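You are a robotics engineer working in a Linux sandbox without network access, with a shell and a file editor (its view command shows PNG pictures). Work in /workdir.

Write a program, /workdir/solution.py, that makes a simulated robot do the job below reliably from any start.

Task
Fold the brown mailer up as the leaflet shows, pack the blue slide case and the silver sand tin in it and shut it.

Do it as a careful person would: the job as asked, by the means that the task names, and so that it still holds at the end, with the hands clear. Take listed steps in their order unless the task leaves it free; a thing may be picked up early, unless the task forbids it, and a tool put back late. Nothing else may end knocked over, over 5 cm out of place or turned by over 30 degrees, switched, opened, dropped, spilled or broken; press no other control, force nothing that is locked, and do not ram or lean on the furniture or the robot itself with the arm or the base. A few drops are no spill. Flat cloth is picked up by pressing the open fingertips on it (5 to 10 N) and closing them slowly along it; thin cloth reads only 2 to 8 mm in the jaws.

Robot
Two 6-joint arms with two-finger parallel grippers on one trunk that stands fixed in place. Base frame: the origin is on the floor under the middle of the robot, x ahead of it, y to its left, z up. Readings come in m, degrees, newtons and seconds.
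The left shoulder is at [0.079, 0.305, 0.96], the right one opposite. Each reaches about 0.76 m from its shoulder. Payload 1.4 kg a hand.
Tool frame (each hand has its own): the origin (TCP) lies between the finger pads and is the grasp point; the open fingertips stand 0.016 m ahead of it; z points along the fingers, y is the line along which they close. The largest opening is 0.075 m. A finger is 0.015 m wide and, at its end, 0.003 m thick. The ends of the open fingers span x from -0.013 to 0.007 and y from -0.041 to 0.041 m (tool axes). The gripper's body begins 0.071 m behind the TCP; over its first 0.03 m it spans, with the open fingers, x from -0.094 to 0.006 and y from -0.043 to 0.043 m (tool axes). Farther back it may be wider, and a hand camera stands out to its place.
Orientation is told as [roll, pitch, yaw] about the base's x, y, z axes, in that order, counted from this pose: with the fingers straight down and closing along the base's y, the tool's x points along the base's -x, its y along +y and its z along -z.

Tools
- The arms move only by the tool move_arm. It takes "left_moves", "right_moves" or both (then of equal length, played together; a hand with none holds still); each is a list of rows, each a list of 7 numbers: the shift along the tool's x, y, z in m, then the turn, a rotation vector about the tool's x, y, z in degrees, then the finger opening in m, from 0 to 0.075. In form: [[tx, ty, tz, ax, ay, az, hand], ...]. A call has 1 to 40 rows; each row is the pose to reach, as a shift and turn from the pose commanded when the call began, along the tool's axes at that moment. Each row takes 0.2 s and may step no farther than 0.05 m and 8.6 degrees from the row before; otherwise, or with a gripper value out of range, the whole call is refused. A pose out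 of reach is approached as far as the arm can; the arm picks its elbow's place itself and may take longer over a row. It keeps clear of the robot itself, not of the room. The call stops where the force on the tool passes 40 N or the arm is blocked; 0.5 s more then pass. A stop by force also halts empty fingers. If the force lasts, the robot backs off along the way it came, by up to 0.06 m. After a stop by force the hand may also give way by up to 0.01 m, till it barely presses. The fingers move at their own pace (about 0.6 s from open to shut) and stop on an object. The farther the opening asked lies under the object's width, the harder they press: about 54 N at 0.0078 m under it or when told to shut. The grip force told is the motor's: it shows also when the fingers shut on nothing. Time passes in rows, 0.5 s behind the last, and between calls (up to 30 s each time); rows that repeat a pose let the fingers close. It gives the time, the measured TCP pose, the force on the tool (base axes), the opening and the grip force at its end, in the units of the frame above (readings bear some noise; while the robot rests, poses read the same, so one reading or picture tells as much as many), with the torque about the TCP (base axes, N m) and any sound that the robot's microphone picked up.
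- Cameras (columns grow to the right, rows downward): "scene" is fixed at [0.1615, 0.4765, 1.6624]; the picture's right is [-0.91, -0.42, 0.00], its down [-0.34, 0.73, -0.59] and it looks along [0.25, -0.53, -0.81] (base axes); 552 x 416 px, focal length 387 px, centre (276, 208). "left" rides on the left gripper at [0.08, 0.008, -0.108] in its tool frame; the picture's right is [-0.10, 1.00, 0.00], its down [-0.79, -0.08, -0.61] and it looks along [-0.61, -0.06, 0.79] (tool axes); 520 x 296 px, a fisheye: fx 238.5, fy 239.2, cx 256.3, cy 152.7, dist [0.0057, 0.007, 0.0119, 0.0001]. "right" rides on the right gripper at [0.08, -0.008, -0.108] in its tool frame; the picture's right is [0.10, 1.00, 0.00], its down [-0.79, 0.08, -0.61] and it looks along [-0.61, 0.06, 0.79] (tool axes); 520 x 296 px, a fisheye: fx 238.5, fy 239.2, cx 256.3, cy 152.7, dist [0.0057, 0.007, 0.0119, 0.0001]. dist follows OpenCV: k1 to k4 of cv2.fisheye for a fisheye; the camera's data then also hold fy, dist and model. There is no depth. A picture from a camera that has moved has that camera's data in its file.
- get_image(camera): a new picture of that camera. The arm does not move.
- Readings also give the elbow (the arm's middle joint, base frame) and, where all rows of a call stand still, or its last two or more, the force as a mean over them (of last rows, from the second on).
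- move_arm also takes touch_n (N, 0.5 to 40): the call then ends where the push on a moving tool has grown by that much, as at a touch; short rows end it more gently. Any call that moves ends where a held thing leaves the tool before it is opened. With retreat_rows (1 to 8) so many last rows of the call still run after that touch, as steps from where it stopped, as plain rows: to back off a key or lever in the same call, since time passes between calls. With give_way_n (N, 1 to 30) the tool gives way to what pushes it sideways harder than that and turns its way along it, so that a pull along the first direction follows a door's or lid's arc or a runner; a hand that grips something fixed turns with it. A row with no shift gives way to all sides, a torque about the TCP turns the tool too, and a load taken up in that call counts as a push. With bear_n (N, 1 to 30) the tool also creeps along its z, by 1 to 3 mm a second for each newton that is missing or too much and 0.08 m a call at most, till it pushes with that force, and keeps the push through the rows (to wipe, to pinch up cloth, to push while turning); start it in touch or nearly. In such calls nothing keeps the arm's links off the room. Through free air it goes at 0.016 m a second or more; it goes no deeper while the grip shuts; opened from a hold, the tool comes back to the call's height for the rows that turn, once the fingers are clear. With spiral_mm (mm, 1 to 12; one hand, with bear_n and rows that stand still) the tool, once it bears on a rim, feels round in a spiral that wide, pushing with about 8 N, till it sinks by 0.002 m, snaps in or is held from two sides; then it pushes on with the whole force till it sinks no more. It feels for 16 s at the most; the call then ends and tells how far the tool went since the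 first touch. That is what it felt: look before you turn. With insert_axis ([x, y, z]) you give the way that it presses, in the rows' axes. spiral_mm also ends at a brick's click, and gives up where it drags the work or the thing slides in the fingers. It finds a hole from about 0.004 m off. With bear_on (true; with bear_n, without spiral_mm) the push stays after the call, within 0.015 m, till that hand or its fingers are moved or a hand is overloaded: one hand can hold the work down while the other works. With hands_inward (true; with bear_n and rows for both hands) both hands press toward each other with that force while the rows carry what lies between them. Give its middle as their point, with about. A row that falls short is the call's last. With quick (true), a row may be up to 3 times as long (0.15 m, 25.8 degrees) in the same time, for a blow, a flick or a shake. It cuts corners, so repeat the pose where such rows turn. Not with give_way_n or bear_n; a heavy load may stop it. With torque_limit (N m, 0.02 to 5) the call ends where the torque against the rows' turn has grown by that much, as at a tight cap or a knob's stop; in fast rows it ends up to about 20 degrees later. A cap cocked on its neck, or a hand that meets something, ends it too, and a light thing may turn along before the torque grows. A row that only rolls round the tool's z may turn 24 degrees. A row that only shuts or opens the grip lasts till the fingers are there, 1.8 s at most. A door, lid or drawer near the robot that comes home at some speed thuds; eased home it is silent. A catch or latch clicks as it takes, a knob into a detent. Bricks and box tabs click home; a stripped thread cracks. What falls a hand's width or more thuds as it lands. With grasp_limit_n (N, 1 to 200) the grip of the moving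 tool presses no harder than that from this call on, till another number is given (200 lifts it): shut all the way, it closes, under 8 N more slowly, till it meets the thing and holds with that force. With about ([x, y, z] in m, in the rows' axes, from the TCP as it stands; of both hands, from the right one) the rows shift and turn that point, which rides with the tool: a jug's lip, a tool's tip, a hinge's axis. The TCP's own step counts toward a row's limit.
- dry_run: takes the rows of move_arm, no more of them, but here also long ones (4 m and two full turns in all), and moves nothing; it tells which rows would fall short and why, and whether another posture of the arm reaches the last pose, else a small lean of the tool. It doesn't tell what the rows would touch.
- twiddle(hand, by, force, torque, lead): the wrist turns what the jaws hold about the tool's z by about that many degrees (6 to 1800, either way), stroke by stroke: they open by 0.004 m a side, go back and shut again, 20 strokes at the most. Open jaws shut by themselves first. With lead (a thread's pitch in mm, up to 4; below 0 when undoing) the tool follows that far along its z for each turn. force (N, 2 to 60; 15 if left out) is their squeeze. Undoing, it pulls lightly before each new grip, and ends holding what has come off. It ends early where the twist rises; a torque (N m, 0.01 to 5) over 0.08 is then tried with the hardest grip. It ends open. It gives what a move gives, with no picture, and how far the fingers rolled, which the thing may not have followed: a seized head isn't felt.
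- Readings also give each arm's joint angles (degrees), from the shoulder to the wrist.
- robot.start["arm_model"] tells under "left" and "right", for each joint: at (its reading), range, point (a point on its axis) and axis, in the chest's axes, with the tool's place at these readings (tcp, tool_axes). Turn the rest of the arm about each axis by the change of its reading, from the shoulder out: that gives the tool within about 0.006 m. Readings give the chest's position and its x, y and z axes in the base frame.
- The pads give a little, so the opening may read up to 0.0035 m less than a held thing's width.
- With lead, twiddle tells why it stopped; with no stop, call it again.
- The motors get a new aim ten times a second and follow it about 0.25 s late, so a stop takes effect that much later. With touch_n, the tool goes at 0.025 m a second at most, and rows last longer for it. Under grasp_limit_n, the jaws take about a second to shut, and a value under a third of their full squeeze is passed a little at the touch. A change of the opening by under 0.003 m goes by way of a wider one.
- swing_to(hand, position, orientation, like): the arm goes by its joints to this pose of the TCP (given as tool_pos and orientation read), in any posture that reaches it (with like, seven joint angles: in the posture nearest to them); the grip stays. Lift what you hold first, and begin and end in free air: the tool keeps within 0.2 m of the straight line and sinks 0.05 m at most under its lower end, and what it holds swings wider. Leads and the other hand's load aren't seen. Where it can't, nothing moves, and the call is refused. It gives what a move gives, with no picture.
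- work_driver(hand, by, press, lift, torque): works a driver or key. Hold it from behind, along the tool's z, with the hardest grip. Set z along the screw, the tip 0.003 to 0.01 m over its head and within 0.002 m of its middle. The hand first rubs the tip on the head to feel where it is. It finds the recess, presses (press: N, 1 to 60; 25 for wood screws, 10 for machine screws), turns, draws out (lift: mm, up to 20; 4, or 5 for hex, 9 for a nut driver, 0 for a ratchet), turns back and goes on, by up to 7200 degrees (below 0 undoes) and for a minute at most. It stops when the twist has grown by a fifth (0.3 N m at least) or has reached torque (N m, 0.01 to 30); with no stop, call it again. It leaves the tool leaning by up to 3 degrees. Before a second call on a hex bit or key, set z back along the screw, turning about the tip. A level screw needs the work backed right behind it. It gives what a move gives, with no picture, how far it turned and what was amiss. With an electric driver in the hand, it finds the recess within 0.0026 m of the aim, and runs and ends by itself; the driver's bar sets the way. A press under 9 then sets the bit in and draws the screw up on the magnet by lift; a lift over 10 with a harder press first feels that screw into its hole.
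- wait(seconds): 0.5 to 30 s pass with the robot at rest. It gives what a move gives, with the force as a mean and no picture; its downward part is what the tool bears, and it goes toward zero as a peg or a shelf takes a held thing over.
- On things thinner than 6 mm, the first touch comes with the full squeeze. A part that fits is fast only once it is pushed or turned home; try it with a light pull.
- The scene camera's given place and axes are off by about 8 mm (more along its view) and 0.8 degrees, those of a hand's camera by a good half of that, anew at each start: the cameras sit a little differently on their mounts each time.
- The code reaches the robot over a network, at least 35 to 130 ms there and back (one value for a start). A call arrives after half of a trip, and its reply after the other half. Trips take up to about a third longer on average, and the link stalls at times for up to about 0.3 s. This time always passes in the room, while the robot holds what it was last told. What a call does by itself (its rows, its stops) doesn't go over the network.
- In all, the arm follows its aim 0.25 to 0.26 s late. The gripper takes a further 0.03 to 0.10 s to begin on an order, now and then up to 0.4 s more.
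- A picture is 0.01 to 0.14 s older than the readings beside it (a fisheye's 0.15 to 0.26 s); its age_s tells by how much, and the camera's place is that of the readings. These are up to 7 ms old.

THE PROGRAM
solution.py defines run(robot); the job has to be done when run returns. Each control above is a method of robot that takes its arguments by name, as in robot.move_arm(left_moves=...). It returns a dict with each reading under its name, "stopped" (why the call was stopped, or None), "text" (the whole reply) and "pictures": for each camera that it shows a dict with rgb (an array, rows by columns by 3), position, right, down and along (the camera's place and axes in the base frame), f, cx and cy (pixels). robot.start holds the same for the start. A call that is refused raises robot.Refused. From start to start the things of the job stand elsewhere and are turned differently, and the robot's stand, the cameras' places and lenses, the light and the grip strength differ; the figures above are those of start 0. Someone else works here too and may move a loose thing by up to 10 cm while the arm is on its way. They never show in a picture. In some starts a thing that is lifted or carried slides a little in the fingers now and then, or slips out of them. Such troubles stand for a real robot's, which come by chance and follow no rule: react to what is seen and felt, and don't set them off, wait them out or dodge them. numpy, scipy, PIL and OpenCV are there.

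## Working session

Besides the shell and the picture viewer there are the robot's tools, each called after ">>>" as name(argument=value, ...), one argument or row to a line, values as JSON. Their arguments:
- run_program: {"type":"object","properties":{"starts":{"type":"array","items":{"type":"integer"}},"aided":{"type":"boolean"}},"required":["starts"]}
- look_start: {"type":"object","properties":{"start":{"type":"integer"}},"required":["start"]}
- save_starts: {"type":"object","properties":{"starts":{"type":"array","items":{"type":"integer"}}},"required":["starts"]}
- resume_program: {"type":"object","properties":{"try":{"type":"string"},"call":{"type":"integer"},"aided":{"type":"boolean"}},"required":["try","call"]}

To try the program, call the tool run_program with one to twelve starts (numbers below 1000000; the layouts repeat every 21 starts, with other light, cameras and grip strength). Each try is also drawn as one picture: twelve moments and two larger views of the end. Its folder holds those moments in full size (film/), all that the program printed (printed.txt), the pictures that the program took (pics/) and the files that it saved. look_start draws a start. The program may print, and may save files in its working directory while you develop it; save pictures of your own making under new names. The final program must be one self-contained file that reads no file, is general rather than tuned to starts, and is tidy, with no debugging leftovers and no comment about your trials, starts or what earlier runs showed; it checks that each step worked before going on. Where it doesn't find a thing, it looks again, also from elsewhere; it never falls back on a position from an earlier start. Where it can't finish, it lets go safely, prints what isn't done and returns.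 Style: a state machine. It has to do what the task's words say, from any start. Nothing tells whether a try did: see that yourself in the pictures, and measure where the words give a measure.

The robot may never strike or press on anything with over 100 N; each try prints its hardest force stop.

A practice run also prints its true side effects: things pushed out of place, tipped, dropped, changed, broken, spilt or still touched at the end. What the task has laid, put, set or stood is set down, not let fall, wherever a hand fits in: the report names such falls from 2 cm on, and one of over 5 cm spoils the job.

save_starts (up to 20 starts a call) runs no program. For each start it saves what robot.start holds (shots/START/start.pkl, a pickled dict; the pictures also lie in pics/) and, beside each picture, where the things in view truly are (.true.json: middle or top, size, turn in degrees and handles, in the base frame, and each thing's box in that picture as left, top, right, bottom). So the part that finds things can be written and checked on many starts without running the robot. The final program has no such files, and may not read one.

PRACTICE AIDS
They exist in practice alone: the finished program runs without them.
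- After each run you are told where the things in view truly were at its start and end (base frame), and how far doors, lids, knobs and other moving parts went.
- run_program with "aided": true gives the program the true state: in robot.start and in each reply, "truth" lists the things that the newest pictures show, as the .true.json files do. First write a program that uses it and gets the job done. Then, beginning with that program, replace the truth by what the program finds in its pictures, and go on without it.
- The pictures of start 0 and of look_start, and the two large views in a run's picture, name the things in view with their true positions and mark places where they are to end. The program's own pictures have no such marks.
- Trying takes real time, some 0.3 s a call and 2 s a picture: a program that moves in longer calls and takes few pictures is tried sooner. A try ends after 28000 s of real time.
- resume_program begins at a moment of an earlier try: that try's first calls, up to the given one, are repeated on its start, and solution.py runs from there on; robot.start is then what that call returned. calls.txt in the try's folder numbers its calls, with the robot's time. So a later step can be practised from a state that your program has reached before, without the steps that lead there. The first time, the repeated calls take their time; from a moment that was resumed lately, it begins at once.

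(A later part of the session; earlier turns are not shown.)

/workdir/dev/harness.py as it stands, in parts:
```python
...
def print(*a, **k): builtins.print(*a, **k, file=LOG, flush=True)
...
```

```bash
cd /workdir; cat runs/063_start34/calls.txt | cut -c1-260; cat runs/063_start35/calls.txt | cut -c1-260; for s in 34 35 8 29 12 38 39 21 30 24 31 15; do python3 -c "
import json;d=json.load(open('runs/063_start$s/pics/000_scene.json'));print($s,d['position'],d['along'],d['f'])"; done; cat src/a_head.py
```

```text
1 0.8 s move_arm
2 1.6 s move_arm
3 3.6 s move_arm
4 4.4 s swing_to
5 8.2 s move_arm
6 9.0 s swing_to
7 9.1 s get_image
8 10.2 s move_arm
9 11.0 s move_arm
10 11.1 s get_image
11 12.2 s move_arm
12 13.0 s move_arm
13 13.1 s get_image
1 0.8 s move_arm
2 1.6 s move_arm
3 3.3 s move_arm
4 4.2 s swing_to
5 7.6 s move_arm
6 8.5 s swing_to
7 8.6 s get_image
8 9.8 s move_arm
9 10.7 s move_arm
10 10.8 s get_image
11 12.0 s move_arm
12 12.8 s move_arm
13 12.9 s get_image
34 [0.1656, 0.526, 1.3404] [0.3594, -0.7001, -0.6171] 553.5
35 [0.1099, 0.5479, 1.4151] [0.4458, -0.6195, -0.6462] 490.7
8 [0.3486, -0.008, 1.8913] [0.1294, 0.1738, -0.9762] 494.9
29 [0.2218, 0.5519, 1.489] [0.4307, -0.5158, -0.7406] 470.8
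12 [0.138, 0.7575, 1.3325] [0.3045, -0.7638, -0.5691] 479.5
38 [-0.1464, 0.3886, 1.6261] [0.4894, -0.4807, -0.7276] 571.5
39 [0.2621, -0.0935, 1.7398] [0.1444, 0.0828, -0.9861] 426.9
21 [0.2681, 0.4654, 1.6962] [0.1957, -0.5946, -0.7799] 505.3
30 [0.0879, -0.6092, 1.4536] [0.3982, 0.6032, -0.6911] 571.5
24 [0.0451, -0.1094, 2.0709] [0.2256, 0.017, -0.9741] 571.5
31 [0.3313, 0.5244, 1.6427] [0.109, -0.6334, -0.7661] 568.7
15 [0.0468, -0.1705, 2.1873] [0.3063, 0.1568, -0.939] 571.5
"""Fold the brown mailer, pack the slide case and the sand tin in it and shut it.

Lengths are in mm, angles in degrees and forces in N; only the calls to the robot use metres.
"""
import collections
import contextlib
import copy
import functools
import itertools
import re

import cv2
import numpy as np
from scipy import ndimage
from scipy.spatial.distance import cdist
from scipy.spatial.transform import Rotation as Rot

TABLE = 740.0
UP = np.array([0.0, 0.0, 1.0])
HANDS = ('left', 'right')
SIDE = {'left': 1, 'right': -1}
OTHER = {'left': 'right', 'right': 'left'}


class Trouble(Exception):
    """A step that can't be carried out as things stand."""


# ---------------------------------------------------------------- geometry
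def turn_by(vector):
    return Rot.from_rotvec(np.radians(vector)).as_matrix()


def turn_of(R):
    return np.degrees(Rot.from_matrix(R).as_rotvec())


def rotv(axis, angle):
    return turn_by(np.asarray(axis, float) * angle / np.linalg.norm(axis))


def unit(azimuth):
    return np.array([np.cos(np.radians(azimuth)), np.sin(np.radians(azimuth)), 0.0])


def wrap(angle, period=360):
    return (angle + period / 2) % period - period / 2


def aim(azimuth, tilt, roll):
    """Tool axes: fingers tilted from straight down toward an azimuth; roll 0 has the camera above, 90 to the left."""
    return rotv(UP, azimuth) @ rotv([0, 1, 0], -tilt) @ rotv(UP, roll) @ np.diag([1.0, -1.0, -1.0])


# ---------------------------------------------------------------- the arms
RANGES = np.array([[-148, 173], [-88, 118], [2, 175], [-88, 88], [2, 178], [-118, 118]], float)
STIFFNESS = np.array([180.0, 220.0, 180.0, 11.0, 10.5, 11.0]) * 1000    # N mm per radian
MIRROR = {'right': np.eye(3), 'left': np.diag([1.0, -1.0, 1.0])}
SHOULDER = np.array([60.0, -300.0, 960.0])
WRIST = np.array([-44.0, 0.0, -166.3])
UPPER_ARM, FOREARM, WRIST_LINK, ELBOW_KINK = 264.0, 252.2, 74.0, 13.75
TIP = np.array([1.0, 0.0, 16.0])
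OPEN = 75.0
DOWNWARD = np.diag([-1.0, 1.0, -1.0])    # the tool's axes at orientation zero


def inverse(hand, p, R):
    """Joint angles for a pose of the TCP, and how far they stay from their limits (below 0: out of reach)."""
    M = MIRROR[hand]
    p, R = M @ p, M @ R @ M
    w = p + R @ WRIST - SHOULDER
    swing = np.degrees(np.arctan2(w[1], w[0]))
    ahead, z = unit(swing), R[:, 2]
    pitch = np.arctan2(z @ ahead, z[2]) % (2 * np.pi)
    r, h = w @ ahead - 20 - WRIST_LINK * np.sin(pitch), w[2] - WRIST_LINK * np.cos(pitch)
    bend = np.arccos(np.clip((r * r + h * h - UPPER_ARM ** 2 - FOREARM ** 2) / (2 * UPPER_ARM * FOREARM), -1, 1))
    lift = np.arctan2(r, h) - np.arctan2(FOREARM * np.sin(bend), UPPER_ARM + FOREARM * np.cos(bend))
    elbow = bend + np.radians(ELBOW_KINK)
    x0 = np.cos(pitch) * ahead - np.sin(pitch) * UP
    q = np.r_[swing, np.degrees([lift, elbow, pitch - lift - elbow, np.arccos(np.clip(z @ unit(swing + 90), -1, 1)),
                                 np.arctan2(np.cross(x0, R[:, 0]) @ z, x0 @ R[:, 0])])]
    return q, min((q - RANGES[:, 0]).min(), (RANGES[:, 1] - q).min(), UPPER_ARM + FOREARM - np.hypot(r, h))


def skeleton(q):
    """The right arm's shoulder, elbow, cuff and wrist, and the axis of the wrist's side joint."""
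    def direction(angle):
        return np.sin(np.radians(angle)) * unit(q[0]) + np.cos(np.radians(angle)) * UP

    shoulder = SHOULDER + 20 * unit(q[0])
    elbow = shoulder + UPPER_ARM * direction(q[1])
    cuff = elbow + FOREARM * direction(q[1] + q[2] - ELBOW_KINK)
    return shoulder, elbow, cuff, cuff + WRIST_LINK * direction(q[1:4].sum()), direction(q[1:4].sum() + 90)


def forward(hand, q):
    """The TCP's place, the tool's axes, and the Jacobian (mm and radians per radian)."""
    shoulder, elbow, cuff, wrist, x0 = skeleton(q)
    across = unit(q[0] + 90)
    z = rotv(x0, q[4] - 90) @ (wrist - cuff) / WRIST_LINK
    x = rotv(z, q[5]) @ x0
    R = np.column_stack([x, np.cross(z, x), z])
    p = wrist - R @ WRIST
    axes = np.array([UP, across, across, across, x0, z])
    sweep = np.cross(axes, p - np.array([SHOULDER, shoulder, elbow, cuff, wrist, wrist]))
    M = MIRROR[hand]
    return M @ p, M @ R @ M, np.vstack([M @ sweep.T, np.linalg.det(M) * M @ axes.T])


def leverage(hand, q, at):
    """Joint torques (N mm) for each newton that the tool's point `at` exerts."""
    _, R, J = forward(hand, q)
    return J[:3].T + np.cross(J[3:].T, R @ at)
```

```bash
cd /workdir; grep -n "'scene'" src/*.py; cat src/j_plan.py; sed -n 1,31p src/f_job.py; sed -n 107,400p src/f_job.py
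```

```text
src/e_rig.py:223:        if not any(self.look(camera) > 0.45 for camera in (hand, OTHER[hand], 'scene')):
src/f_job.py:37:        view = self.picture('scene')
src/f_job.py:100:        if self.spy(name, 'scene'):
    # ------------------------------------------------------------ the state machine
    def next_state(self):
        """The first step that is not done, by what has been seen and heard."""
        angles = self.mailer.angles
        if len(self.items) < len(SIZE):
            return 'survey',
        if not self.locked and (angles['front'] < 70 or angles['back'] < 62):
            if angles['front'] < 25 and not (self.laid_out() and all(map(self.at_hand, SIZE))):
                return 'lay_out',
            return ('scoop_tuck',) if angles['tuck'] < 7 else ('raise_walls',)
        if abs(wrap(self.mailer.yaw + 90)) > 30:
            return 'turn_box',
        for side in (1, -1):
            if side not in self.locked:
                return 'build_side', side
        for name in (TIN, CASE):
            if name not in self.packed:
                return 'pack', name
        if self.shut:
            return 'done',
        if self.lean() > 22:
            return ('press_lid',) if self.lean() > 66 and angles['tuck'] > 75 else ('reopen',)
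        for side in (1, -1):
            if angles['wing' + '-+'[side > 0]] < 87 and not self.tries['close', ]:
                return 'fold_wing', side
        return ('bend_tuck',) if angles['tuck'] < 32 else ('close',)

    def withdraw(self):
        """Let go of whatever is held and take both hands away."""
        hands = sorted(HANDS, key=lambda hand: self.reading[hand + '_grasp_force'] > 3 and self.opening(hand) > 1)
        for action, hand in itertools.product((self.back_off, self.rest), hands):
            with contextlib.suppress(Trouble, self.robot.Refused):
                action(hand)

    def back_off(self, hand):
        """Take the fingers off the card: steep ones straight up, slanting ones back along their length."""
        p, R = self.read_pose(hand)
        opening = min(self.opening(hand) + 14, OPEN) if self.opening(hand) > 1 else 0
        if self.clearance(hand, self.joints(hand), opening, self.obstacles(hand)) > 30:
            return
        self.go(hand, (p, R, opening), hold=3, loose=True, grasp_limit_n=200)
        for away in (UP, 0.15 * UP - R[:, 2])[::1 if R[2, 2] < -0.74 else -1]:
            with contextlib.suppress(Trouble):
                return self.go(hand, (p + 10 * away, R, None), (p + 70 * away, R, None), step=15, loose=True)

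    def inspect(self):
        """Find the mailer afresh with both hands' cameras, and tell which of the guesses at its creases holds."""
        views = []
        for hand in HANDS:
            self.rest(hand)
        for hand in HANDS:
            with contextlib.suppress(Trouble):
                self.fly(hand, (*forward(hand, self.viewpoints(hand, 1)[0])[:2], OPEN))
            views.append(self.picture(hand))
            self.rest(hand)
        if self.recognise(views, self.guesses or [{}]) < 0.5:
            found, _ = search_mailer(self.belief.corrected(views[0])[0], self.mailer, np.arange(-60, 61, 4))
            self.belief.assume(PLACE, [found.x, found.y, found.yaw], [8, 8, 4])
            if self.recognise(views, self.guesses or [{}]) < 0.5:
                raise Trouble('the mailer is not in sight')
        self.guesses = []

    def recover(self):
        self.withdraw()
        if self.table is not None:
            self.unsure(8, 4)
            self.inspect()

    def work(self):
        state = self.next_state()
        while state != ('done',) and self.tries[state] < TRIES.get(state[0], 3):
            self.tries[state] += 1
            try:
                getattr(self, state[0])(*state[1:])
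                state = self.next_state()
                self.save('%d' % self.robot.n + '_'.join(map(str, state)).replace(' ', ''))
            except (Trouble, self.robot.Refused) as trouble:
                self.say('TROUBLE %s' % trouble)
                print(f'{state[0]}: {trouble}')
                state = 'recover',
        self.withdraw()
        print('The mailer is folded up, packed and shut.' if self.shut else f'Not done: {", ".join(self.undone())}.')

    def undone(self):
        folding = [] if len(self.locked) == 2 else ['the mailer is not folded up']
        return folding + [f'the {name} is not packed' for name in SIZE if name not in self.packed] + ['the lid is not shut']
# ---------------------------------------------------------------- the job
SIGHT = np.array([-0.55, 0.0, 0.835])
CAMERA = np.array([80.0, 0.0, -108.0])


BLANK = np.vstack(PANEL_POINTS)
PRESS_SPOTS = [(side * x, y) for x, y in ((190, 0), (122, 0), (112, -82), (112, 82), (106, 174), (35, -88), (35, 250)) for side in (-1, 1)]
PLAIN = {CASE: 0.3, TIN: 0.38}
PACKING_TILT = 32
# For drawing a far item near, by growing reach: the fingers' tilt, the height of their tips, and how far these stay short of its middle.
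DRAWING = {CASE: ((20, 20, 0), (30, 20, 0), (40, 20, 0), (45, 20, 4), (48, 20, 10), (52, 20, 12)),
           TIN: ((46, 7, -4), (48, 8, -4), (50, 10, -4), (52, 12, -4), (54, 14, -4), (54, 14, 0), (55, 15, 3), (55, 15, 7), (55, 15, 11))}
LID_STATES = ((0, 15), (0, 48), (16, 45), (18, 62), (32, 55), (47, 22), (47, 45), (47, 62), (76, 88), (90, 88))    # lean, tuck
TRIES = {'lay_out': 10, 'build_side': 5, 'pack': 6, 'recover': 12}


class Job(Rig):
    def __init__(self, robot):
        super().__init__(robot)
        self.items, self.table, self.foot, self.path = {}, None, None, None
        self.locked, self.packed, self.shut = set(), {}, False
        self.guesses, self.tries = [], collections.Counter()

    def local(self, x, y, z):
        """A place over the table, in the mailer's frame."""
        return (np.array([x, y, TABLE + z]) - self.mailer.origin) @ self.mailer.axes

    def heading(self, azimuth, tilt, roll):
        """Tool axes in the mailer's frame for an azimuth of the robot's."""
        return aim(azimuth - self.mailer.yaw, tilt, roll)


    def hand_for(self, name):
        """The nearer hand, the azimuth from its shoulder to the item, and the distance."""
        x, y, _ = self.items[name]
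        hand = HANDS[int(y < 0)]
        x, y, _ = np.array([x, y, 0]) - MIRROR[hand] @ SHOULDER
        return hand, np.degrees(np.arctan2(y, x)), np.hypot(x, y)

    def grasp_for(self, name, tilts):
        """The azimuth and tilt with which the nearer hand can best take an item, or None."""
        (hand, radial, _), (x, y, yaw) = self.hand_for(name), self.items[name]
        obstacles = self.obstacles(hand, but=name)
        turns = [wrap(yaw - radial + half) for half in (0, 180)] if name == CASE else np.arange(-90, 91, 15)
        for room, tilt, turn in itertools.product((8, 1), tilts, sorted(turns, key=abs)):
            R = self.heading(radial + turn, tilt, 180)
            postures = [self.posture(hand, self.local(x, y, z), R) for z in (4, 80)]
            if all(margin > 3 and self.clearance(hand, q, OPEN, obstacles, TABLE - 20) > room for q, margin in postures):
                return radial + turn, tilt
        return None

    def take(self, name, tilts):
        """Grip an item; returns the hand and its azimuth and tilt, or None where no grasp with these tilts is at hand."""
        for _ in range(5):
            (hand, _, _), before, grasp = self.hand_for(name), self.items[name], self.grasp_for(name, tilts)
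            if grasp is None:
                return None
            R = self.heading(*grasp, 180)
            self.fly(hand, self.way(hand, self.local(*before[:2], 80), R, grip=OPEN))
            if not self.spy(name, hand, before):
                self.seek(name)
                continue
            x, y, yaw = self.items[name]
            twist = wrap(yaw - grasp[0], 180) * (name == CASE)
            if np.hypot(x - before[0], y - before[1]) > 15 or abs(twist) > 8:
                continue
            grasp = grasp[0] + twist, grasp[1]
            R = self.heading(*grasp, 180)
            self.go(hand, self.way(hand, self.local(x, y, 32), R), step=20)
            if self.spy(name, hand, before) and np.hypot(*(self.items[name][:2] - [x, y])) > 8:
                continue
            self.settle(hand, self.local(x, y, 4), R, step=12)
            self.grip(hand, 0, grasp_limit_n=30)
            self.say('took', hand)
            if -5 < self.opening(hand) - SIZE[name][1] < 3:
                del self.others[name]
                return hand, *grasp
            self.grip(hand, OPEN, loose=True, grasp_limit_n=200)
            self.lift(hand, 70)
        raise Trouble(f'the {name} does not come between the fingers')

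    def bring(self, name, hand, stops):
        """Carry the held item through stops (place in the mailer's frame, azimuth, tilt), set it down at the last and open."""
        steps = [step for a, b in zip(stops, stops[1:]) for step in np.linspace(a, b, int(np.abs(np.subtract(b, a)).max() / 25) + 2)[1:]]
        ways = [self.way(hand, step[:3], self.heading(*step[3:], 180)) for step in steps]
        place, R = steps[-1][:3], self.heading(*steps[-1][3:], 180)
        self.guesses = []
        try:
            self.go(hand, *ways[:-1], step=26)
            if self.opening(hand) < SIZE[name][1] - 8:
                raise Trouble(f'the {name} has slipped out')
        except Trouble:
            self.put_back(name, hand, ways)
            raise
        self.say('carried', hand)
        shift = self.settle(hand, place + 12 * UP, R, step=10)
        self.go(hand, self.way(hand, place + shift - 2 * UP, R), step=5, hold=1)
        self.say('down', hand)
        self.grip(hand, SIZE[name][1] + 7, hold=2, grasp_limit_n=200)
        self.lay(name, np.r_[(self.mailer.origin + self.mailer.axes @ place)[:2], steps[-1][3]])

    def put_back(self, name, hand, ways):
        """After a mishap on the way: carry the item back if it is still held, else note where it has left the fingers."""
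        here = self.read_pose(hand)[0]
        if self.opening(hand) > SIZE[name][1] - 8 and self.reading[hand + '_grasp_force'] > 3:
            nearest = np.argmin([np.linalg.norm(way[0] - here) for way in ways])
            self.go(hand, *ways[nearest::-1], (ways[0][0] - 16 * UP, *ways[0][1:]), step=12, hold=1, loose=True)
        self.lay(name, np.r_[(self.mailer.origin + self.mailer.axes @ self.pose(hand)[0])[:2], self.items[name][2]])

    def in_the_way(self, x, y, radius):
        if np.hypot((x - self.path[-1][0]) / (250 + radius), y / (295 + radius)) < 1:
            return True
        return any(cdist([[x, y]], (BLANK @ rotv(UP, pose[2]).T)[:, :2] + pose[:2]).min() < radius + 20 for pose in self.path)

    def berth(self, name, hand):
        """A free place beside the work, on a hand's side."""
        low, high = self.table
        places = itertools.product(range(360, 520, 20), SIDE[hand] * np.arange(340, 540, 20))
        for x, y in sorted(places, key=lambda place: np.hypot(place[0] - 400, abs(place[1]) - 400)):
            crowded = any(np.hypot(x - pose[0], y - pose[1]) < 130 for other, pose in self.items.items() if other != name)
            if x > low[0] + 80 and low[1] + 70 < y < high[1] - 70 and not crowded and not self.in_the_way(x, y, 45):
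                return x, y
        raise Trouble(f'there is no free place for the {name}')

    def draw_near(self, name):
        """Slide an item that lies too far off for a grasp toward the arm: the tin nipped by the fingertips, the case pressed on top."""
        (hand, radial, _), press = self.hand_for(name), 5.0 * (name == CASE)

        def spot(height, short):
            return np.r_[self.items[name][:2], height] - short * unit(radial)

        for tilt, height, short in DRAWING[name]:
            R = self.heading(radial, tilt, 180)
            if self.posture(hand, self.local(*spot(height, short)), R)[1] > 3:
                break
        self.fly(hand, self.way(hand, self.local(*spot(125, 65)), R, grip=OPEN))
        if not self.spy(name, hand, self.items[name]):
            return self.seek(name)
        start, obstacles = spot(height, short), self.obstacles(hand, but=name)[:, :2]

        def track(turn):
            return start - np.outer(np.arange(15, 125, 15), unit(radial + turn))

        turn = max(range(-60, 61, 15), key=lambda turn: min(cdist(track(turn)[:, :2], obstacles).min(), 60) - abs(turn) / 10)
        force = -(press * UP + (0.5 + 0.5 * press) * unit(radial + turn)) @ self.mailer.axes
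        self.go(hand, self.way(hand, self.local(*spot(height + 20, short + 15)), R, grip=0 if press else OPEN), step=15, hold=2)
        self.go(hand, self.way(hand, self.local(*start), R), self.way(hand, self.local(*start), R, -press * UP), step=5)
        self.grip(hand, 0, grasp_limit_n=12, loose=True)
        self.say('nipped', hand)
        if press or self.opening(hand) > 40:
            self.go(hand, *[self.way(hand, self.local(*place), R, force) for place in track(turn)], step=12, hold=1, loose=True)
            self.lay(name, np.r_[track(turn)[-1, :2], self.items[name][2]])
        self.say('drawn', hand)
        self.grip(hand, 0 if press else OPEN, grasp_limit_n=200, loose=True)
        self.lift(hand, 70)
        self.grip(hand, OPEN)
        if not self.spy(name, hand, self.items[name]):
            self.seek(name)

    def park(self, name):
        """Set an item down beside the work, turned so that it is easy to take."""
        for _ in range(4):
            held = self.take(name, (0, 20, 32, 40, -12))
            if held:
                hand, azimuth, tilt = held
                start, goal = self.items[name][:2], self.berth(name, hand)
                self.bring(name, hand, [(*self.local(*place, z), turn, tilt) for place, z, turn in
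                                        ((start, 4, azimuth), (start, 35, azimuth), (goal, 35, 0), (goal, 4, 0))])
                return self.lift(hand, 70)
            self.draw_near(name)
        raise Trouble(f'the {name} is out of reach')

    def at_hand(self, name):
        x, y, _ = self.items[name]
        cramped = abs(y) < 200 or self.hand_for(name)[2] < 285
        return not cramped and not self.in_the_way(x, y, SIZE[name][0] / 2) and self.grasp_for(name, [PACKING_TILT]) is not None

    def pack(self, name):
        """Take an item from the table and set it down in the box, beside the other one."""
        if np.hypot(*self.local(*self.items[name][:2], 0)[:2]) < 110 and self.find_inside(name):
            return
        cramped = abs(self.items[name][1]) < 180 or self.hand_for(name)[2] < 275 or self.tries['pack', name] == 4
        held = None if cramped else self.take(name, [PACKING_TILT])
        if held is None:
            return self.park(name)
        hand, azimuth, tilt = held
        x = next((np.clip(other - 54 * np.sign(other), -40, 40) for other in self.packed.values()), 24)
        start, ahead = self.local(*self.items[name][:2], 4), wrap(self.mailer.yaw + 90)
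        beside = np.sign(start[0]) * min(abs(start[0]), 200)
        self.bring(name, hand, [(*start, azimuth, tilt), (*start + 35 * UP, azimuth, tilt), (beside, -70, 90, ahead, tilt), (x, -70, 90, ahead, tilt),
                                (x, -8, 88, ahead, tilt), (x, 3, 50, ahead, tilt), (x, 4, 7, ahead, tilt)])
        R = self.pose(hand)[1]
        self.go(hand, *[self.way(hand, np.array([x, y, z]), R) for y, z in ((2, 32), (-20, 75), (-75, 110))], step=15, hold=1)
        self.unsure(1, 0.5)
        if not self.find_inside(name, hand):
            raise Trouble(f'the {name} is not seen in the box')

    def find_inside(self, name, first='right'):
        for hand in (first, OTHER[first]):
            self.overlook(hand)
            score, pose = find_item(self.belief.corrected(self.view)[0], name, self.mailer.origin[:2], (36, 60), TABLE + CARD)
            self.say('inside %.2f %s' % (score, self.local(*pose[:2], 0)))
            self.rest(hand)
            if score > PLAIN[name] - 0.05:
                self.packed[name] = self.local(*pose[:2], 0)[0]
                self.others.pop(name, None)
                return True
        return False

    def overlook(self, hand):
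        """Look into the box from above a side wall."""
        side = -SIDE[hand]
        self.fly(hand, self.way(hand, (65 * side, -12, 115), aim(90 + 90 * side, 0, 180), grip=OPEN))
        self.see(hand)

    # ------------------------------------------------------------ laying the blank out
    def course(self, yaw):
        """Poses through which the flat blank gets to its work place, with the lid to one side, clear of the leaflet."""
        start = self.belief.mean[PLACE]
        goal = np.array([min(self.foot - 252, 440), -50 * unit(yaw)[0], start[2] + wrap(yaw - start[2])])
        poses = np.linspace(start, goal, int(np.abs((goal - start) * [1, 1, 3]).max() / 12) + 3)
        for pose in poses[1:-1]:
            extent = (BLANK @ rotv(UP, pose[2]).T)[:, 0]
            pose[0] = min(max(pose[0], self.table[0, 0] - 125 - extent.min()), self.foot - 22 - extent.max())
        return poses

    def clear(self):
        for name in SIZE:
            if not self.at_hand(name):
                self.park(name)
                self.rest(self.hand_for(name)[0])

    def track(self, hand, spot, poses):
        """Where a hand presses on a spot of the blank at each pose (in the mailer's present frame), its axes, and how well that suits."""
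        places = np.array([pose[:2] + (rotv(UP, pose[2]) @ [*spot, 0])[:2] for pose in poses])
        inset, (x, y) = places[:, 0].min() - self.table[0, 0] - 15, places.mean(0) - (MIRROR[hand] @ SHOULDER)[:2]
        places, options = np.array([self.local(*place, CARD) for place in places]), []
        # Upright fingers are best: tilted ones dig in when they are pushed ahead.
        for tilt, roll in itertools.product((3, 8, 14, 22), (0, 45, 90)):
            R = self.heading(np.degrees(np.arctan2(y, x)), tilt, 180 - SIDE[hand] * roll)
            postures = [self.posture(hand, place, R) for place in places[[0, len(places) // 2, -1]]]
            margin = min(15, *[min(margin, off_trunk(hand, q, 0)) for q, margin in postures])
            options.append((places, R, min(margin, inset) - tilt / 3 - roll / 90))
            if margin == 15:
                break
        return max(options, key=lambda option: option[2])

    def drag(self):
        """Slide the blank along a stretch of its course, with the shut fingertips of both hands pressed on flaps far apart."""
        poses = self.path[:len(self.path) // 2 + 1] if abs(self.path[-1, 2] - self.path[0, 2]) > 50 else self.path
        across = {spot: np.array([(rotv(UP, pose[2]) @ [*spot, 0])[1] for pose in poses]) for spot in PRESS_SPOTS}
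        pairs = {(a, b): (across[a] - across[b]).min() for a, b in itertools.permutations(PRESS_SPOTS, 2)}
        track = functools.cache(lambda hand, spot: self.track(hand, spot, poses))
        pairs = sorted((pair for pair in pairs if pairs[pair] > 215),
                       key=lambda pair: -min(track(*press)[2] for press in zip(HANDS, pair)) - min(pairs[pair], 320) / 15)
        spots = dict(zip(HANDS, pairs[max(self.tries['recover', ] - 1, 0) % 3]))
        before = self.belief.mean[PLACE].copy()
        for hand in HANDS:
            places, R, _ = track(hand, spots[hand])
            self.fly(hand, self.way(hand, places[0] + 60 * UP, R, grip=0))
            self.see(hand)
        poses = poses + np.outer(np.linspace(1, 0, len(poses)), self.belief.mean[PLACE] - before)
        tracks, load = {hand: self.track(hand, spots[hand], poses)[:2] for hand in HANDS}, 9.0
        self.say('spots %s' % spots)
        self.move({hand: [self.way(hand, places[0] + height * UP, R, -force * UP) for height, force in ((34, 0), (8, 0), (4, 0), (0, 0), (0, 3), (0, load))]
                   for hand, (places, R) in tracks.items()}, step=30)
        self.say('pressed', *HANDS)
        pulls = {hand: [0.6 * load * step / (np.linalg.norm(step) + 0.5) for step in np.gradient(places, axis=0)] for hand, (places, _) in tracks.items()}
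        extra, last = {hand: np.zeros(3) for hand in HANDS}, len(poses) - 1
        for first in range(0, last + 3, 3):
            for hand, (places, _) in tracks.items():
                lag = places[min(first, last)] - self.pose(hand)[0]
                extra[hand] = np.clip(extra[hand] + [0.12 * lag[0], 0.12 * lag[1], -0.7 * (load + self.force(hand)[2])], [-3, -3, -4], [3, 3, 8])
            steps = np.minimum(np.arange(first + 1, first + 4), last)
            self.move({hand: [self.way(hand, places[i], R, pulls[hand][i] + extra[hand] - load * UP) for i in steps] for hand, (places, R) in tracks.items()})
            self.say('drag %s %s' % (self.reading['left_force'], self.reading['right_force']), *HANDS)
        self.belief.mean[PLACE] = poses[-1]
        self.unsure(8, 4)
        self.say('dragged', *HANDS)
        for hand in HANDS:
            self.lift(hand, 110)
        for hand in HANDS:
            self.look(hand, search=hand == 'left')

    def laid_out(self):
        self.path = min((self.course(0), self.course(180)), key=lambda path: abs(path[-1, 2] - path[0, 2]))
        return (np.abs(self.path[-1] - self.path[0]) < [14, 25, 4.5]).all()

    def lay_out(self):
        """Clear the items away from the work and slide the blank to its place."""
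        self.clear()
        if not self.laid_out():
            self.drag()
        if self.laid_out():
            for hand in HANDS:
                self.rest(hand)
```

```bash
cd /workdir; cat src/d_belief.py src/c_wis.py
```

```text
# ---------------------------------------------------------------- what is known
PLACE = np.arange(3)
CREASE = {name: 3 + i for i, name in enumerate(CREASES)}
# An arm's error: joint offsets, shift and turn of its base, of its tool, and a rest that holds near one posture only.
ARM_SD = np.array([2.0] * 6 + [12.0] * 3 + [0.7] * 3 + [1.5] * 3 + [0.5] * 3 + [1.0] * 3 + [0.25] * 3)
ARM = {hand: 3 + len(CREASES) + len(ARM_SD) * i + np.arange(len(ARM_SD)) for i, hand in enumerate(HANDS)}
SCENE = ARM['right'][-1] + 1 + np.arange(6)
REACHES = (20, 14, 10, 7, 5, 4, 3, 3)


def cross_matrix(v):
    return np.cross(np.eye(3), v)


class Belief:
    """A Kalman filter over the mailer's place and creases and the errors of both arms and of the scene camera."""

    def __init__(self):
        sd = np.r_[[100.0, 100.0, 60.0], [0.3] * len(CREASES), ARM_SD, ARM_SD, [8.0] * 3, [0.8] * 3]
        self.mean, self.cov = np.zeros(len(sd)), np.diag(sd ** 2)
        self.posture, self.score = {hand: np.zeros(6) for hand in HANDS}, 0.0

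    def mailer(self, x=None):
        x = self.mean if x is None else x
        return Mailer(*x[PLACE], {name: x[i] for name, i in CREASE.items()})

    def assume(self, index, value, sd):
        self.mean[index] = value
        self.cov[index, :] = self.cov[:, index] = 0
        self.cov[index, index] = np.square(sd)

    def loosen(self, index, sd):
        self.cov[index, index] += np.square(sd)

    def nearness(self, hand, q):
        return np.exp(-0.5 * np.sum(((q - self.posture[hand]) / 45) ** 2))

    def true_pose(self, hand, q, x=None):
        """Where the TCP truly is at these joint readings, and how that changes with the arm's errors."""
        e = (self.mean if x is None else x)[ARM[hand]]
        near, shoulder = self.nearness(hand, q), MIRROR[hand] @ SHOULDER
        p, R, J = forward(hand, q + e[:6])
        one, nil = np.eye(3), np.zeros((3, 3))
        change = np.block([[np.radians(J[:3]), one, np.radians(cross_matrix(shoulder - p)), R, nil, near * one, nil],
                           [J[3:], nil, one, nil, R, nil, near * one]])
        p, R = shoulder + turn_by(e[9:12]) @ (p - shoulder) + e[6:9], turn_by(e[9:12]) @ R
        return p + R @ e[12:15] + near * e[18:21], turn_by(near * e[21:24]) @ R @ turn_by(e[15:18]), change

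    def joints_for(self, hand, p, R):
        """The joint readings at which the TCP truly has this pose, and their margin."""
        offsets = self.mean[ARM[hand]][:6]
        goal_p, goal_R = p, R
        for _ in range(3):
            q, margin = inverse(hand, goal_p, goal_R)
            q = q - offsets
            got_p, got_R, _ = self.true_pose(hand, q)
            goal_p, goal_R = goal_p + p - got_p, R @ got_R.T @ goal_R
        return q, min(margin + 3, (q - RANGES[:, 0]).min(), (RANGES[:, 1] - q).min(), q[2] - ELBOW_KINK - 8)

    def corrected(self, view, x=None):
        """The view with its camera where it truly is, the errors that this depends on, and how."""
        x = self.mean if x is None else x
        if view.hand is None:
            return view.moved(x[SCENE]), SCENE, np.eye(6)
        read_p, read_R, _ = forward(view.hand, view.joints)
        p, R, change = self.true_pose(view.hand, view.joints, x)
        return view.moved(np.r_[p - read_p, turn_of(R @ read_R.T)]), ARM[view.hand], change

    def arrive(self, view):
        """Let the posture-bound part of an arm's error fade as far as the arm has moved since its last picture."""
        if view.hand is not None:
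            near, local = self.nearness(view.hand, view.joints), ARM[view.hand][18:]
            self.mean[local] *= near
            self.cov[local, :] *= near
            self.cov[:, local] *= near
            self.loosen(local, ARM_SD[18:] * np.sqrt(1.1 - near ** 2))
            self.posture[view.hand] = view.joints

    def slopes(self, view, x, P, panel, normal):
        """How far the pictures of points on panels move along the given normals for each unit of the state."""
        view, errors, change = self.corrected(view, x)
        mailer, uv = self.mailer(x), view.project(P)
        Rs, ts = mailer.panels()
        pull = np.stack([((view.project(P + 0.1 * e) - uv) * normal).sum(1) * 10 for e in np.eye(3)], 1)
        J = np.zeros((len(P), len(x)))
        J[:, PLACE] = np.c_[pull[:, :2], np.radians(np.cross(P - mailer.origin, pull)[:, 2])]
        for carried, (name, i) in zip(CARRIES, CREASE.items()):
            (_, at, out, _), n = PANELS[name], NAMES.index(name)
            J[:, i] = np.radians(np.cross(P - (Rs[n] @ at + ts[n]), pull) @ (Rs[n] @ np.cross(out, UP))) * carried[panel]
        J[:, errors] = -np.c_[pull, np.radians(np.cross(P - view.pivot, pull))] @ change
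        return J

    def fit(self, view, x, reaches=REACHES):
        """From state x on, fit the mailer's edges to the picture: (score, share of the edges found, state, information)."""
        prior = np.linalg.inv(self.cov)
        for reach in reaches:
            seen = self.corrected(view, x)[0]
            index, P, uv, normal, outline = visible_edges(seen, self.mailer(x))
            if len(index) < 8:
                return -np.inf, 0.0, x, prior
            offset, plain, hidden = find_edges(seen, uv, normal, outline, reach)
            J = self.slopes(view, x, P, EDGE_PANEL[index], normal)
            worth = np.where(outline, 1.0, 0.1 if reach > 10 else 0.4)
            move = np.zeros(len(x))
            for spread in np.geomspace(reach, max(1.0, reach / 5), 5):
                w = plain * worth / (1 + ((offset - J @ move) / spread) ** 2) ** 2 / (4 * spread ** 2)
                information = (J.T * w) @ J + prior
                move = np.linalg.solve(information, J.T @ (w * offset) - prior @ (x - self.mean))
            x = x + move
        found, expected = (plain * worth * (np.abs(offset - J @ move) < 1.5)).sum(), (worth * ~hidden).sum()
        surprise = (x - self.mean) @ prior @ (x - self.mean)
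        return found - 0.4 * (expected - found) - 0.5 * surprise, found / max(expected, 20), x, information

    def drawn_to(self, view, mailer):
        """The likeliest state in which the view shows the mailer at the given place."""
        corners = np.array(flip([(80, 50), (80, -50)]) + flip([(80, 50), (80, -50)], -1)) @ np.eye(2, 3)
        x, prior = self.mean.copy(), np.linalg.inv(self.cov)
        wanted = self.corrected(view)[0].project(corners @ mailer.axes.T + mailer.origin)
        normals = np.tile(np.eye(2), (4, 1))
        for _ in range(4):
            P = corners @ self.mailer(x).axes.T + self.mailer(x).origin
            miss = (wanted - self.corrected(view, x)[0].project(P)).ravel()
            J = self.slopes(view, x, np.repeat(P, 2, 0), np.zeros(8, int), normals)
            x += np.linalg.solve(J.T @ J / 4 + prior, J.T @ miss / 4 - prior @ (x - self.mean))
        return x

    def observe(self, view, start=None):
        """Learn from a picture, trying other angles for the creases that are little known. Returns the share of edges found."""
        self.arrive(view)
        best = self.fit(view, self.mean if start is None else start)
        for i in CREASE.values():
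            sd = np.sqrt(self.cov[i, i])
            if sd > 4:
                for step in (-2, -1, 1, 2):
                    x = best[2].copy()
                    x[i] = self.mean[i] + step * sd
                    best = max(best, self.fit(view, x, REACHES[2:]), key=lambda fit: fit[0])
        score, share, x, information = best
        self.score += max(score, 0)
        if share > 0.45:
            self.mean, self.cov = x, np.linalg.inv(information)
        return share


# ---------------------------------------------------------------- the things to pack and the table
CASE, TIN = 'blue slide case', 'silver sand tin'
SIZE = {CASE: np.array([81.0, 37.0, 19.0]), TIN: np.array([54.0, 54.0, 18.0])}
CELL = 2.0


def slope(image):
    """An image's gradient as complex numbers."""
    image = cv2.GaussianBlur(image.astype(np.float32), (0, 0), 0.8)
    return cv2.Sobel(image, -1, 0, 1) / 8 + 1j * cv2.Sobel(image, -1, 1, 0) / 8


def unsigned(field):
    return field * field / (np.abs(field) + 1e-9)


def drawn(inside, yaw):
    """The gradient of a shape that is given by a test on its own coordinates."""
    x, y = np.mgrid[-50:50.1:CELL / 4, -50:50.1:CELL / 4]
    c, s = unit(yaw)[:2]
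    return slope(cv2.blur(inside(c * x + s * y, c * y - s * x).astype(np.float32), (4, 4))[::4, ::4])


def block(length, width, off=0.0):
    return lambda x, y: (np.abs(x) < length / 2) & (np.abs(y - off) < width / 2)


def agreement(field, pattern):
    field, pattern = (np.dstack([a.real, a.imag]).astype(np.float32) for a in (field, pattern / np.abs(pattern).sum()))
    return cv2.matchTemplate(field, pattern, cv2.TM_CCORR)


def find_item(view, name, middle, half, floor=TABLE):
    """The best match of an item's top within `half` (x, y) of a place: its score (to 1), and its x, y and yaw."""
    x, y = (np.arange(-h - 50, h + 50.1, CELL) + m for m, h in zip(middle, half))
    P = np.stack([*np.meshgrid(x, y, indexing='ij'), np.full((len(x), len(y)), floor + SIZE[name][2])], -1)
    uv = view.project(P)
    brown, light = view.sample(view.brown, uv), view.sample(view.light, uv)
    blue = np.clip((-brown - 0.06) / 0.16, 0, 1)
    seen = ((view.sample(view.dark, uv, 1.0) < 0.1) & ((P - view.p) @ view.R[:, 2] > 20)) | (blue > 0.5)
    seen = cv2.erode(seen.astype(np.uint8), np.ones((3, 3), np.uint8))

    def field(image, faint):
        gradient = slope(image)
        return seen * gradient / (np.abs(gradient) + faint)

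    if name == CASE:
        edges = field(blue, 0.05)
        scores = {yaw: agreement(edges, drawn(block(81, 37), yaw) - drawn(block(66, 29), yaw)) for yaw in range(0, 180, 3)}
    else:
        seen &= cv2.dilate(blue, np.ones((13, 13), np.uint8)) < 0.5
        edges, stripe = field(light, 0.02), field(brown, 0.015)
        rim = agreement(unsigned(edges), unsigned(drawn(lambda x, y: np.hypot(x, y) < 26.5, 0)))
        scores = {}
        for yaw in range(0, 360, 12):
            label, band = agreement(edges, drawn(block(37, 28, -2), yaw)), drawn(block(37, 4, 14), yaw)
            scores[yaw] = 0.38 * rim + 0.22 * agreement(stripe, band) + 0.15 * label + 0.25 * np.maximum(label, agreement(-edges, band))
    yaw = max(scores, key=lambda yaw: scores[yaw].max())
    i, j = np.unravel_index(scores[yaw].argmax(), scores[yaw].shape)
    return float(scores[yaw][i, j]), np.array([x[i] + 50, y[j] + 50, yaw])


def chart(views):
    """For each cell of the map: in which share of the views it looks like bare table, and like white paper."""
    bare, white, seen = np.zeros((3, *MAP.shape[:2]))
    for view in views:
        uv, sight = view.project(MAP), MAP - view.p
        visible = view.inside(uv) & (sight @ view.R[:, 2] > 50) & (sight[..., 2] < -0.3 * np.linalg.norm(sight, axis=2))
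        visible &= view.sample(view.dark, uv) < 0.1
        brown, light = view.sample(view.brown, uv), view.sample(view.light, uv)
        grey = visible & (np.abs(brown) < 0.025)
        if grey.sum() > 500:
            light = light - np.median(light[grey])
            bare += grey & (np.abs(light) < 0.3)
            white += visible & (light > 0.15) & (brown > 0.015) & (brown < 0.09)
            seen += visible
    return bare / (seen + 0.3), white / (seen + 0.3)


def largest(mask):
    labels, count = ndimage.label(mask)
    return labels == 1 + np.bincount(labels.ravel(), minlength=count + 2)[1:].argmax()


def table_and_leaflet(views):
    """The table's lower and upper corner (x, y), and points on the face of the leaflet, which leans back."""
    bare, white = chart(views)
    table = ndimage.binary_opening(bare > 0.45, iterations=3)
    paper = MAP[largest(ndimage.binary_opening(ndimage.binary_closing(white > 0.4, iterations=3), iterations=2))]
    rows = np.flatnonzero(largest(table.sum(1) > 0.3 * table.sum(1).max()))
    columns = np.flatnonzero(table[rows].sum(0) > 0.3 * len(rows))
    if min(len(rows), len(columns)) < 50:
        raise Trouble('the table is not in sight')
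    bounds = np.array([MAP[rows[0], columns[0], :2], MAP[rows[-1], columns[-1], :2]])
    if len(paper) < 500:
        return bounds, np.array([[bounds[1, 0], 0, TABLE]])
    foot = np.array([paper[paper[:, 1] == y][0] for y in np.unique(paper[:, 1])[::3]])
    foot = foot[foot[:, 0] < foot[:, 0].min() + 90]
    return bounds, np.vstack([foot + [0.2 * z, 0, z] for z in range(0, 300, 25)])
```

>>> save_starts(
  starts=[34,35,42,43,44,45,46,47,48,49,50,51,52,53,54,55,56,57,58,59],
)

```text
shots/34: start.pkl, pics/000_scene.true.json, pics/000_right.true.json, pics/000_left.true.json
shots/35: start.pkl, pics/000_scene.true.json, pics/000_right.true.json, pics/000_left.true.json
shots/42: start.pkl, pics/000_scene.true.json, pics/000_right.true.json, pics/000_left.true.json
shots/43: start.pkl, pics/000_scene.true.json, pics/000_right.true.json, pics/000_left.true.json
shots/44: start.pkl, pics/000_scene.true.json, pics/000_right.true.json, pics/000_left.true.json
shots/45: start.pkl, pics/000_scene.true.json, pics/000_right.true.json, pics/000_left.true.json
shots/46: start.pkl, pics/000_scene.true.json, pics/000_right.true.json, pics/000_left.true.json
shots/47: start.pkl, pics/000_scene.true.json, pics/000_right.true.json, pics/000_left.true.json
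shots/48: start.pkl, pics/000_scene.true.json, pics/000_right.true.json, pics/000_left.true.json
shots/49: start.pkl, pics/000_scene.true.json, pics/000_right.true.json, pics/000_left.true.json
shots/50: start.pkl, pics/000_scene.true.json, pics/000_right.true.json, pics/000_left.true.json
shots/51: start.pkl, pics/000_scene.true.json, pics/000_right.true.json, pics/000_left.true.json
shots/52: start.pkl, pics/000_scene.true.json, pics/000_right.true.json, pics/000_left.true.json
shots/53: start.pkl, pics/000_scene.true.json, pics/000_right.true.json, pics/000_left.true.json
shots/54: start.pkl, pics/000_scene.true.json, pics/000_right.true.json, pics/000_left.true.json
shots/55: start.pkl, pics/000_scene.true.json, pics/000_right.true.json, pics/000_left.true.json
shots/56: start.pkl, pics/000_scene.true.json, pics/000_right.true.json, pics/000_left.true.json
shots/57: start.pkl, pics/000_scene.true.json, pics/000_right.true.json, pics/000_left.true.json
shots/58: start.pkl, pics/000_scene.true.json, pics/000_right.true.json, pics/000_left.true.json
shots/59: start.pkl, pics/000_scene.true.json, pics/000_right.true.json, pics/000_left.true.json
```

```bash
cd /workdir; ls shots; cat src/z*.py | head -120; cat mk final
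```

```text
0
1
10
11
12
13
14
15
16
17
18
19
2
3
34
35
4
42
43
44
45
46
47
48
49
5
50
51
52
53
54
55
56
57
58
59
6
7
8
9
#!/usr/bin/env python3
"""mk 'step step ...' [checkpoint-file] [extra.py]"""
import sys, glob, base64, zlib, pickle
src = ''.join(open(f).read() for f in sorted(glob.glob('/workdir/src/[a-y]_*.py')))
src += open('/workdir/dev/harness.py').read()
ck = ''
for a in sys.argv[2:]:
    if a.endswith('.py'): src += open(a).read()
    else:
        run, name = a.split('/'); f = glob.glob('/workdir/runs/%s*/ck_%s.pkl' % (run, name))[0]
        ck = base64.b64encode(zlib.compress(open(f, 'rb').read())).decode(); print(f, 'call', pickle.load(open(f, 'rb'))[2])
steps = ', '.join(s[1:] if s[0] == '@' else repr(s) for s in sys.argv[1].split())
open('/workdir/solution.py', 'w').write(src + '\nCHECKPOINT = %r\ndef run(robot):\n    dev_run(robot, [%s])\n' % (ck, steps))
compile(open('/workdir/solution.py').read(), 's', 'exec')
#!/usr/bin/env python3
"""builds the final solution.py (no dev lines)"""
import glob, re, sys
src = ''.join(open(f).read() for f in sorted(glob.glob('/workdir/src/[a-y]_*.py')))
src = ''.join(l for l in src.splitlines(True) if not re.match(r'\s*self\.(say|save)\(', l))
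src = src.rstrip('\n') + '\n\n\ndef run(robot):\n    Job(robot).work()\n'
src = re.sub(r'\n{3,}(    (def|#) )', r'\n\n\1', src)
src = re.sub(r'\n{4,}', '\n\n\n', src)
compile(src, 's', 'exec')
open(sys.argv[1] if len(sys.argv) > 1 else '/workdir/solution.py', 'w').write(src)cat: 'src/z*.py': No such file or directory
```

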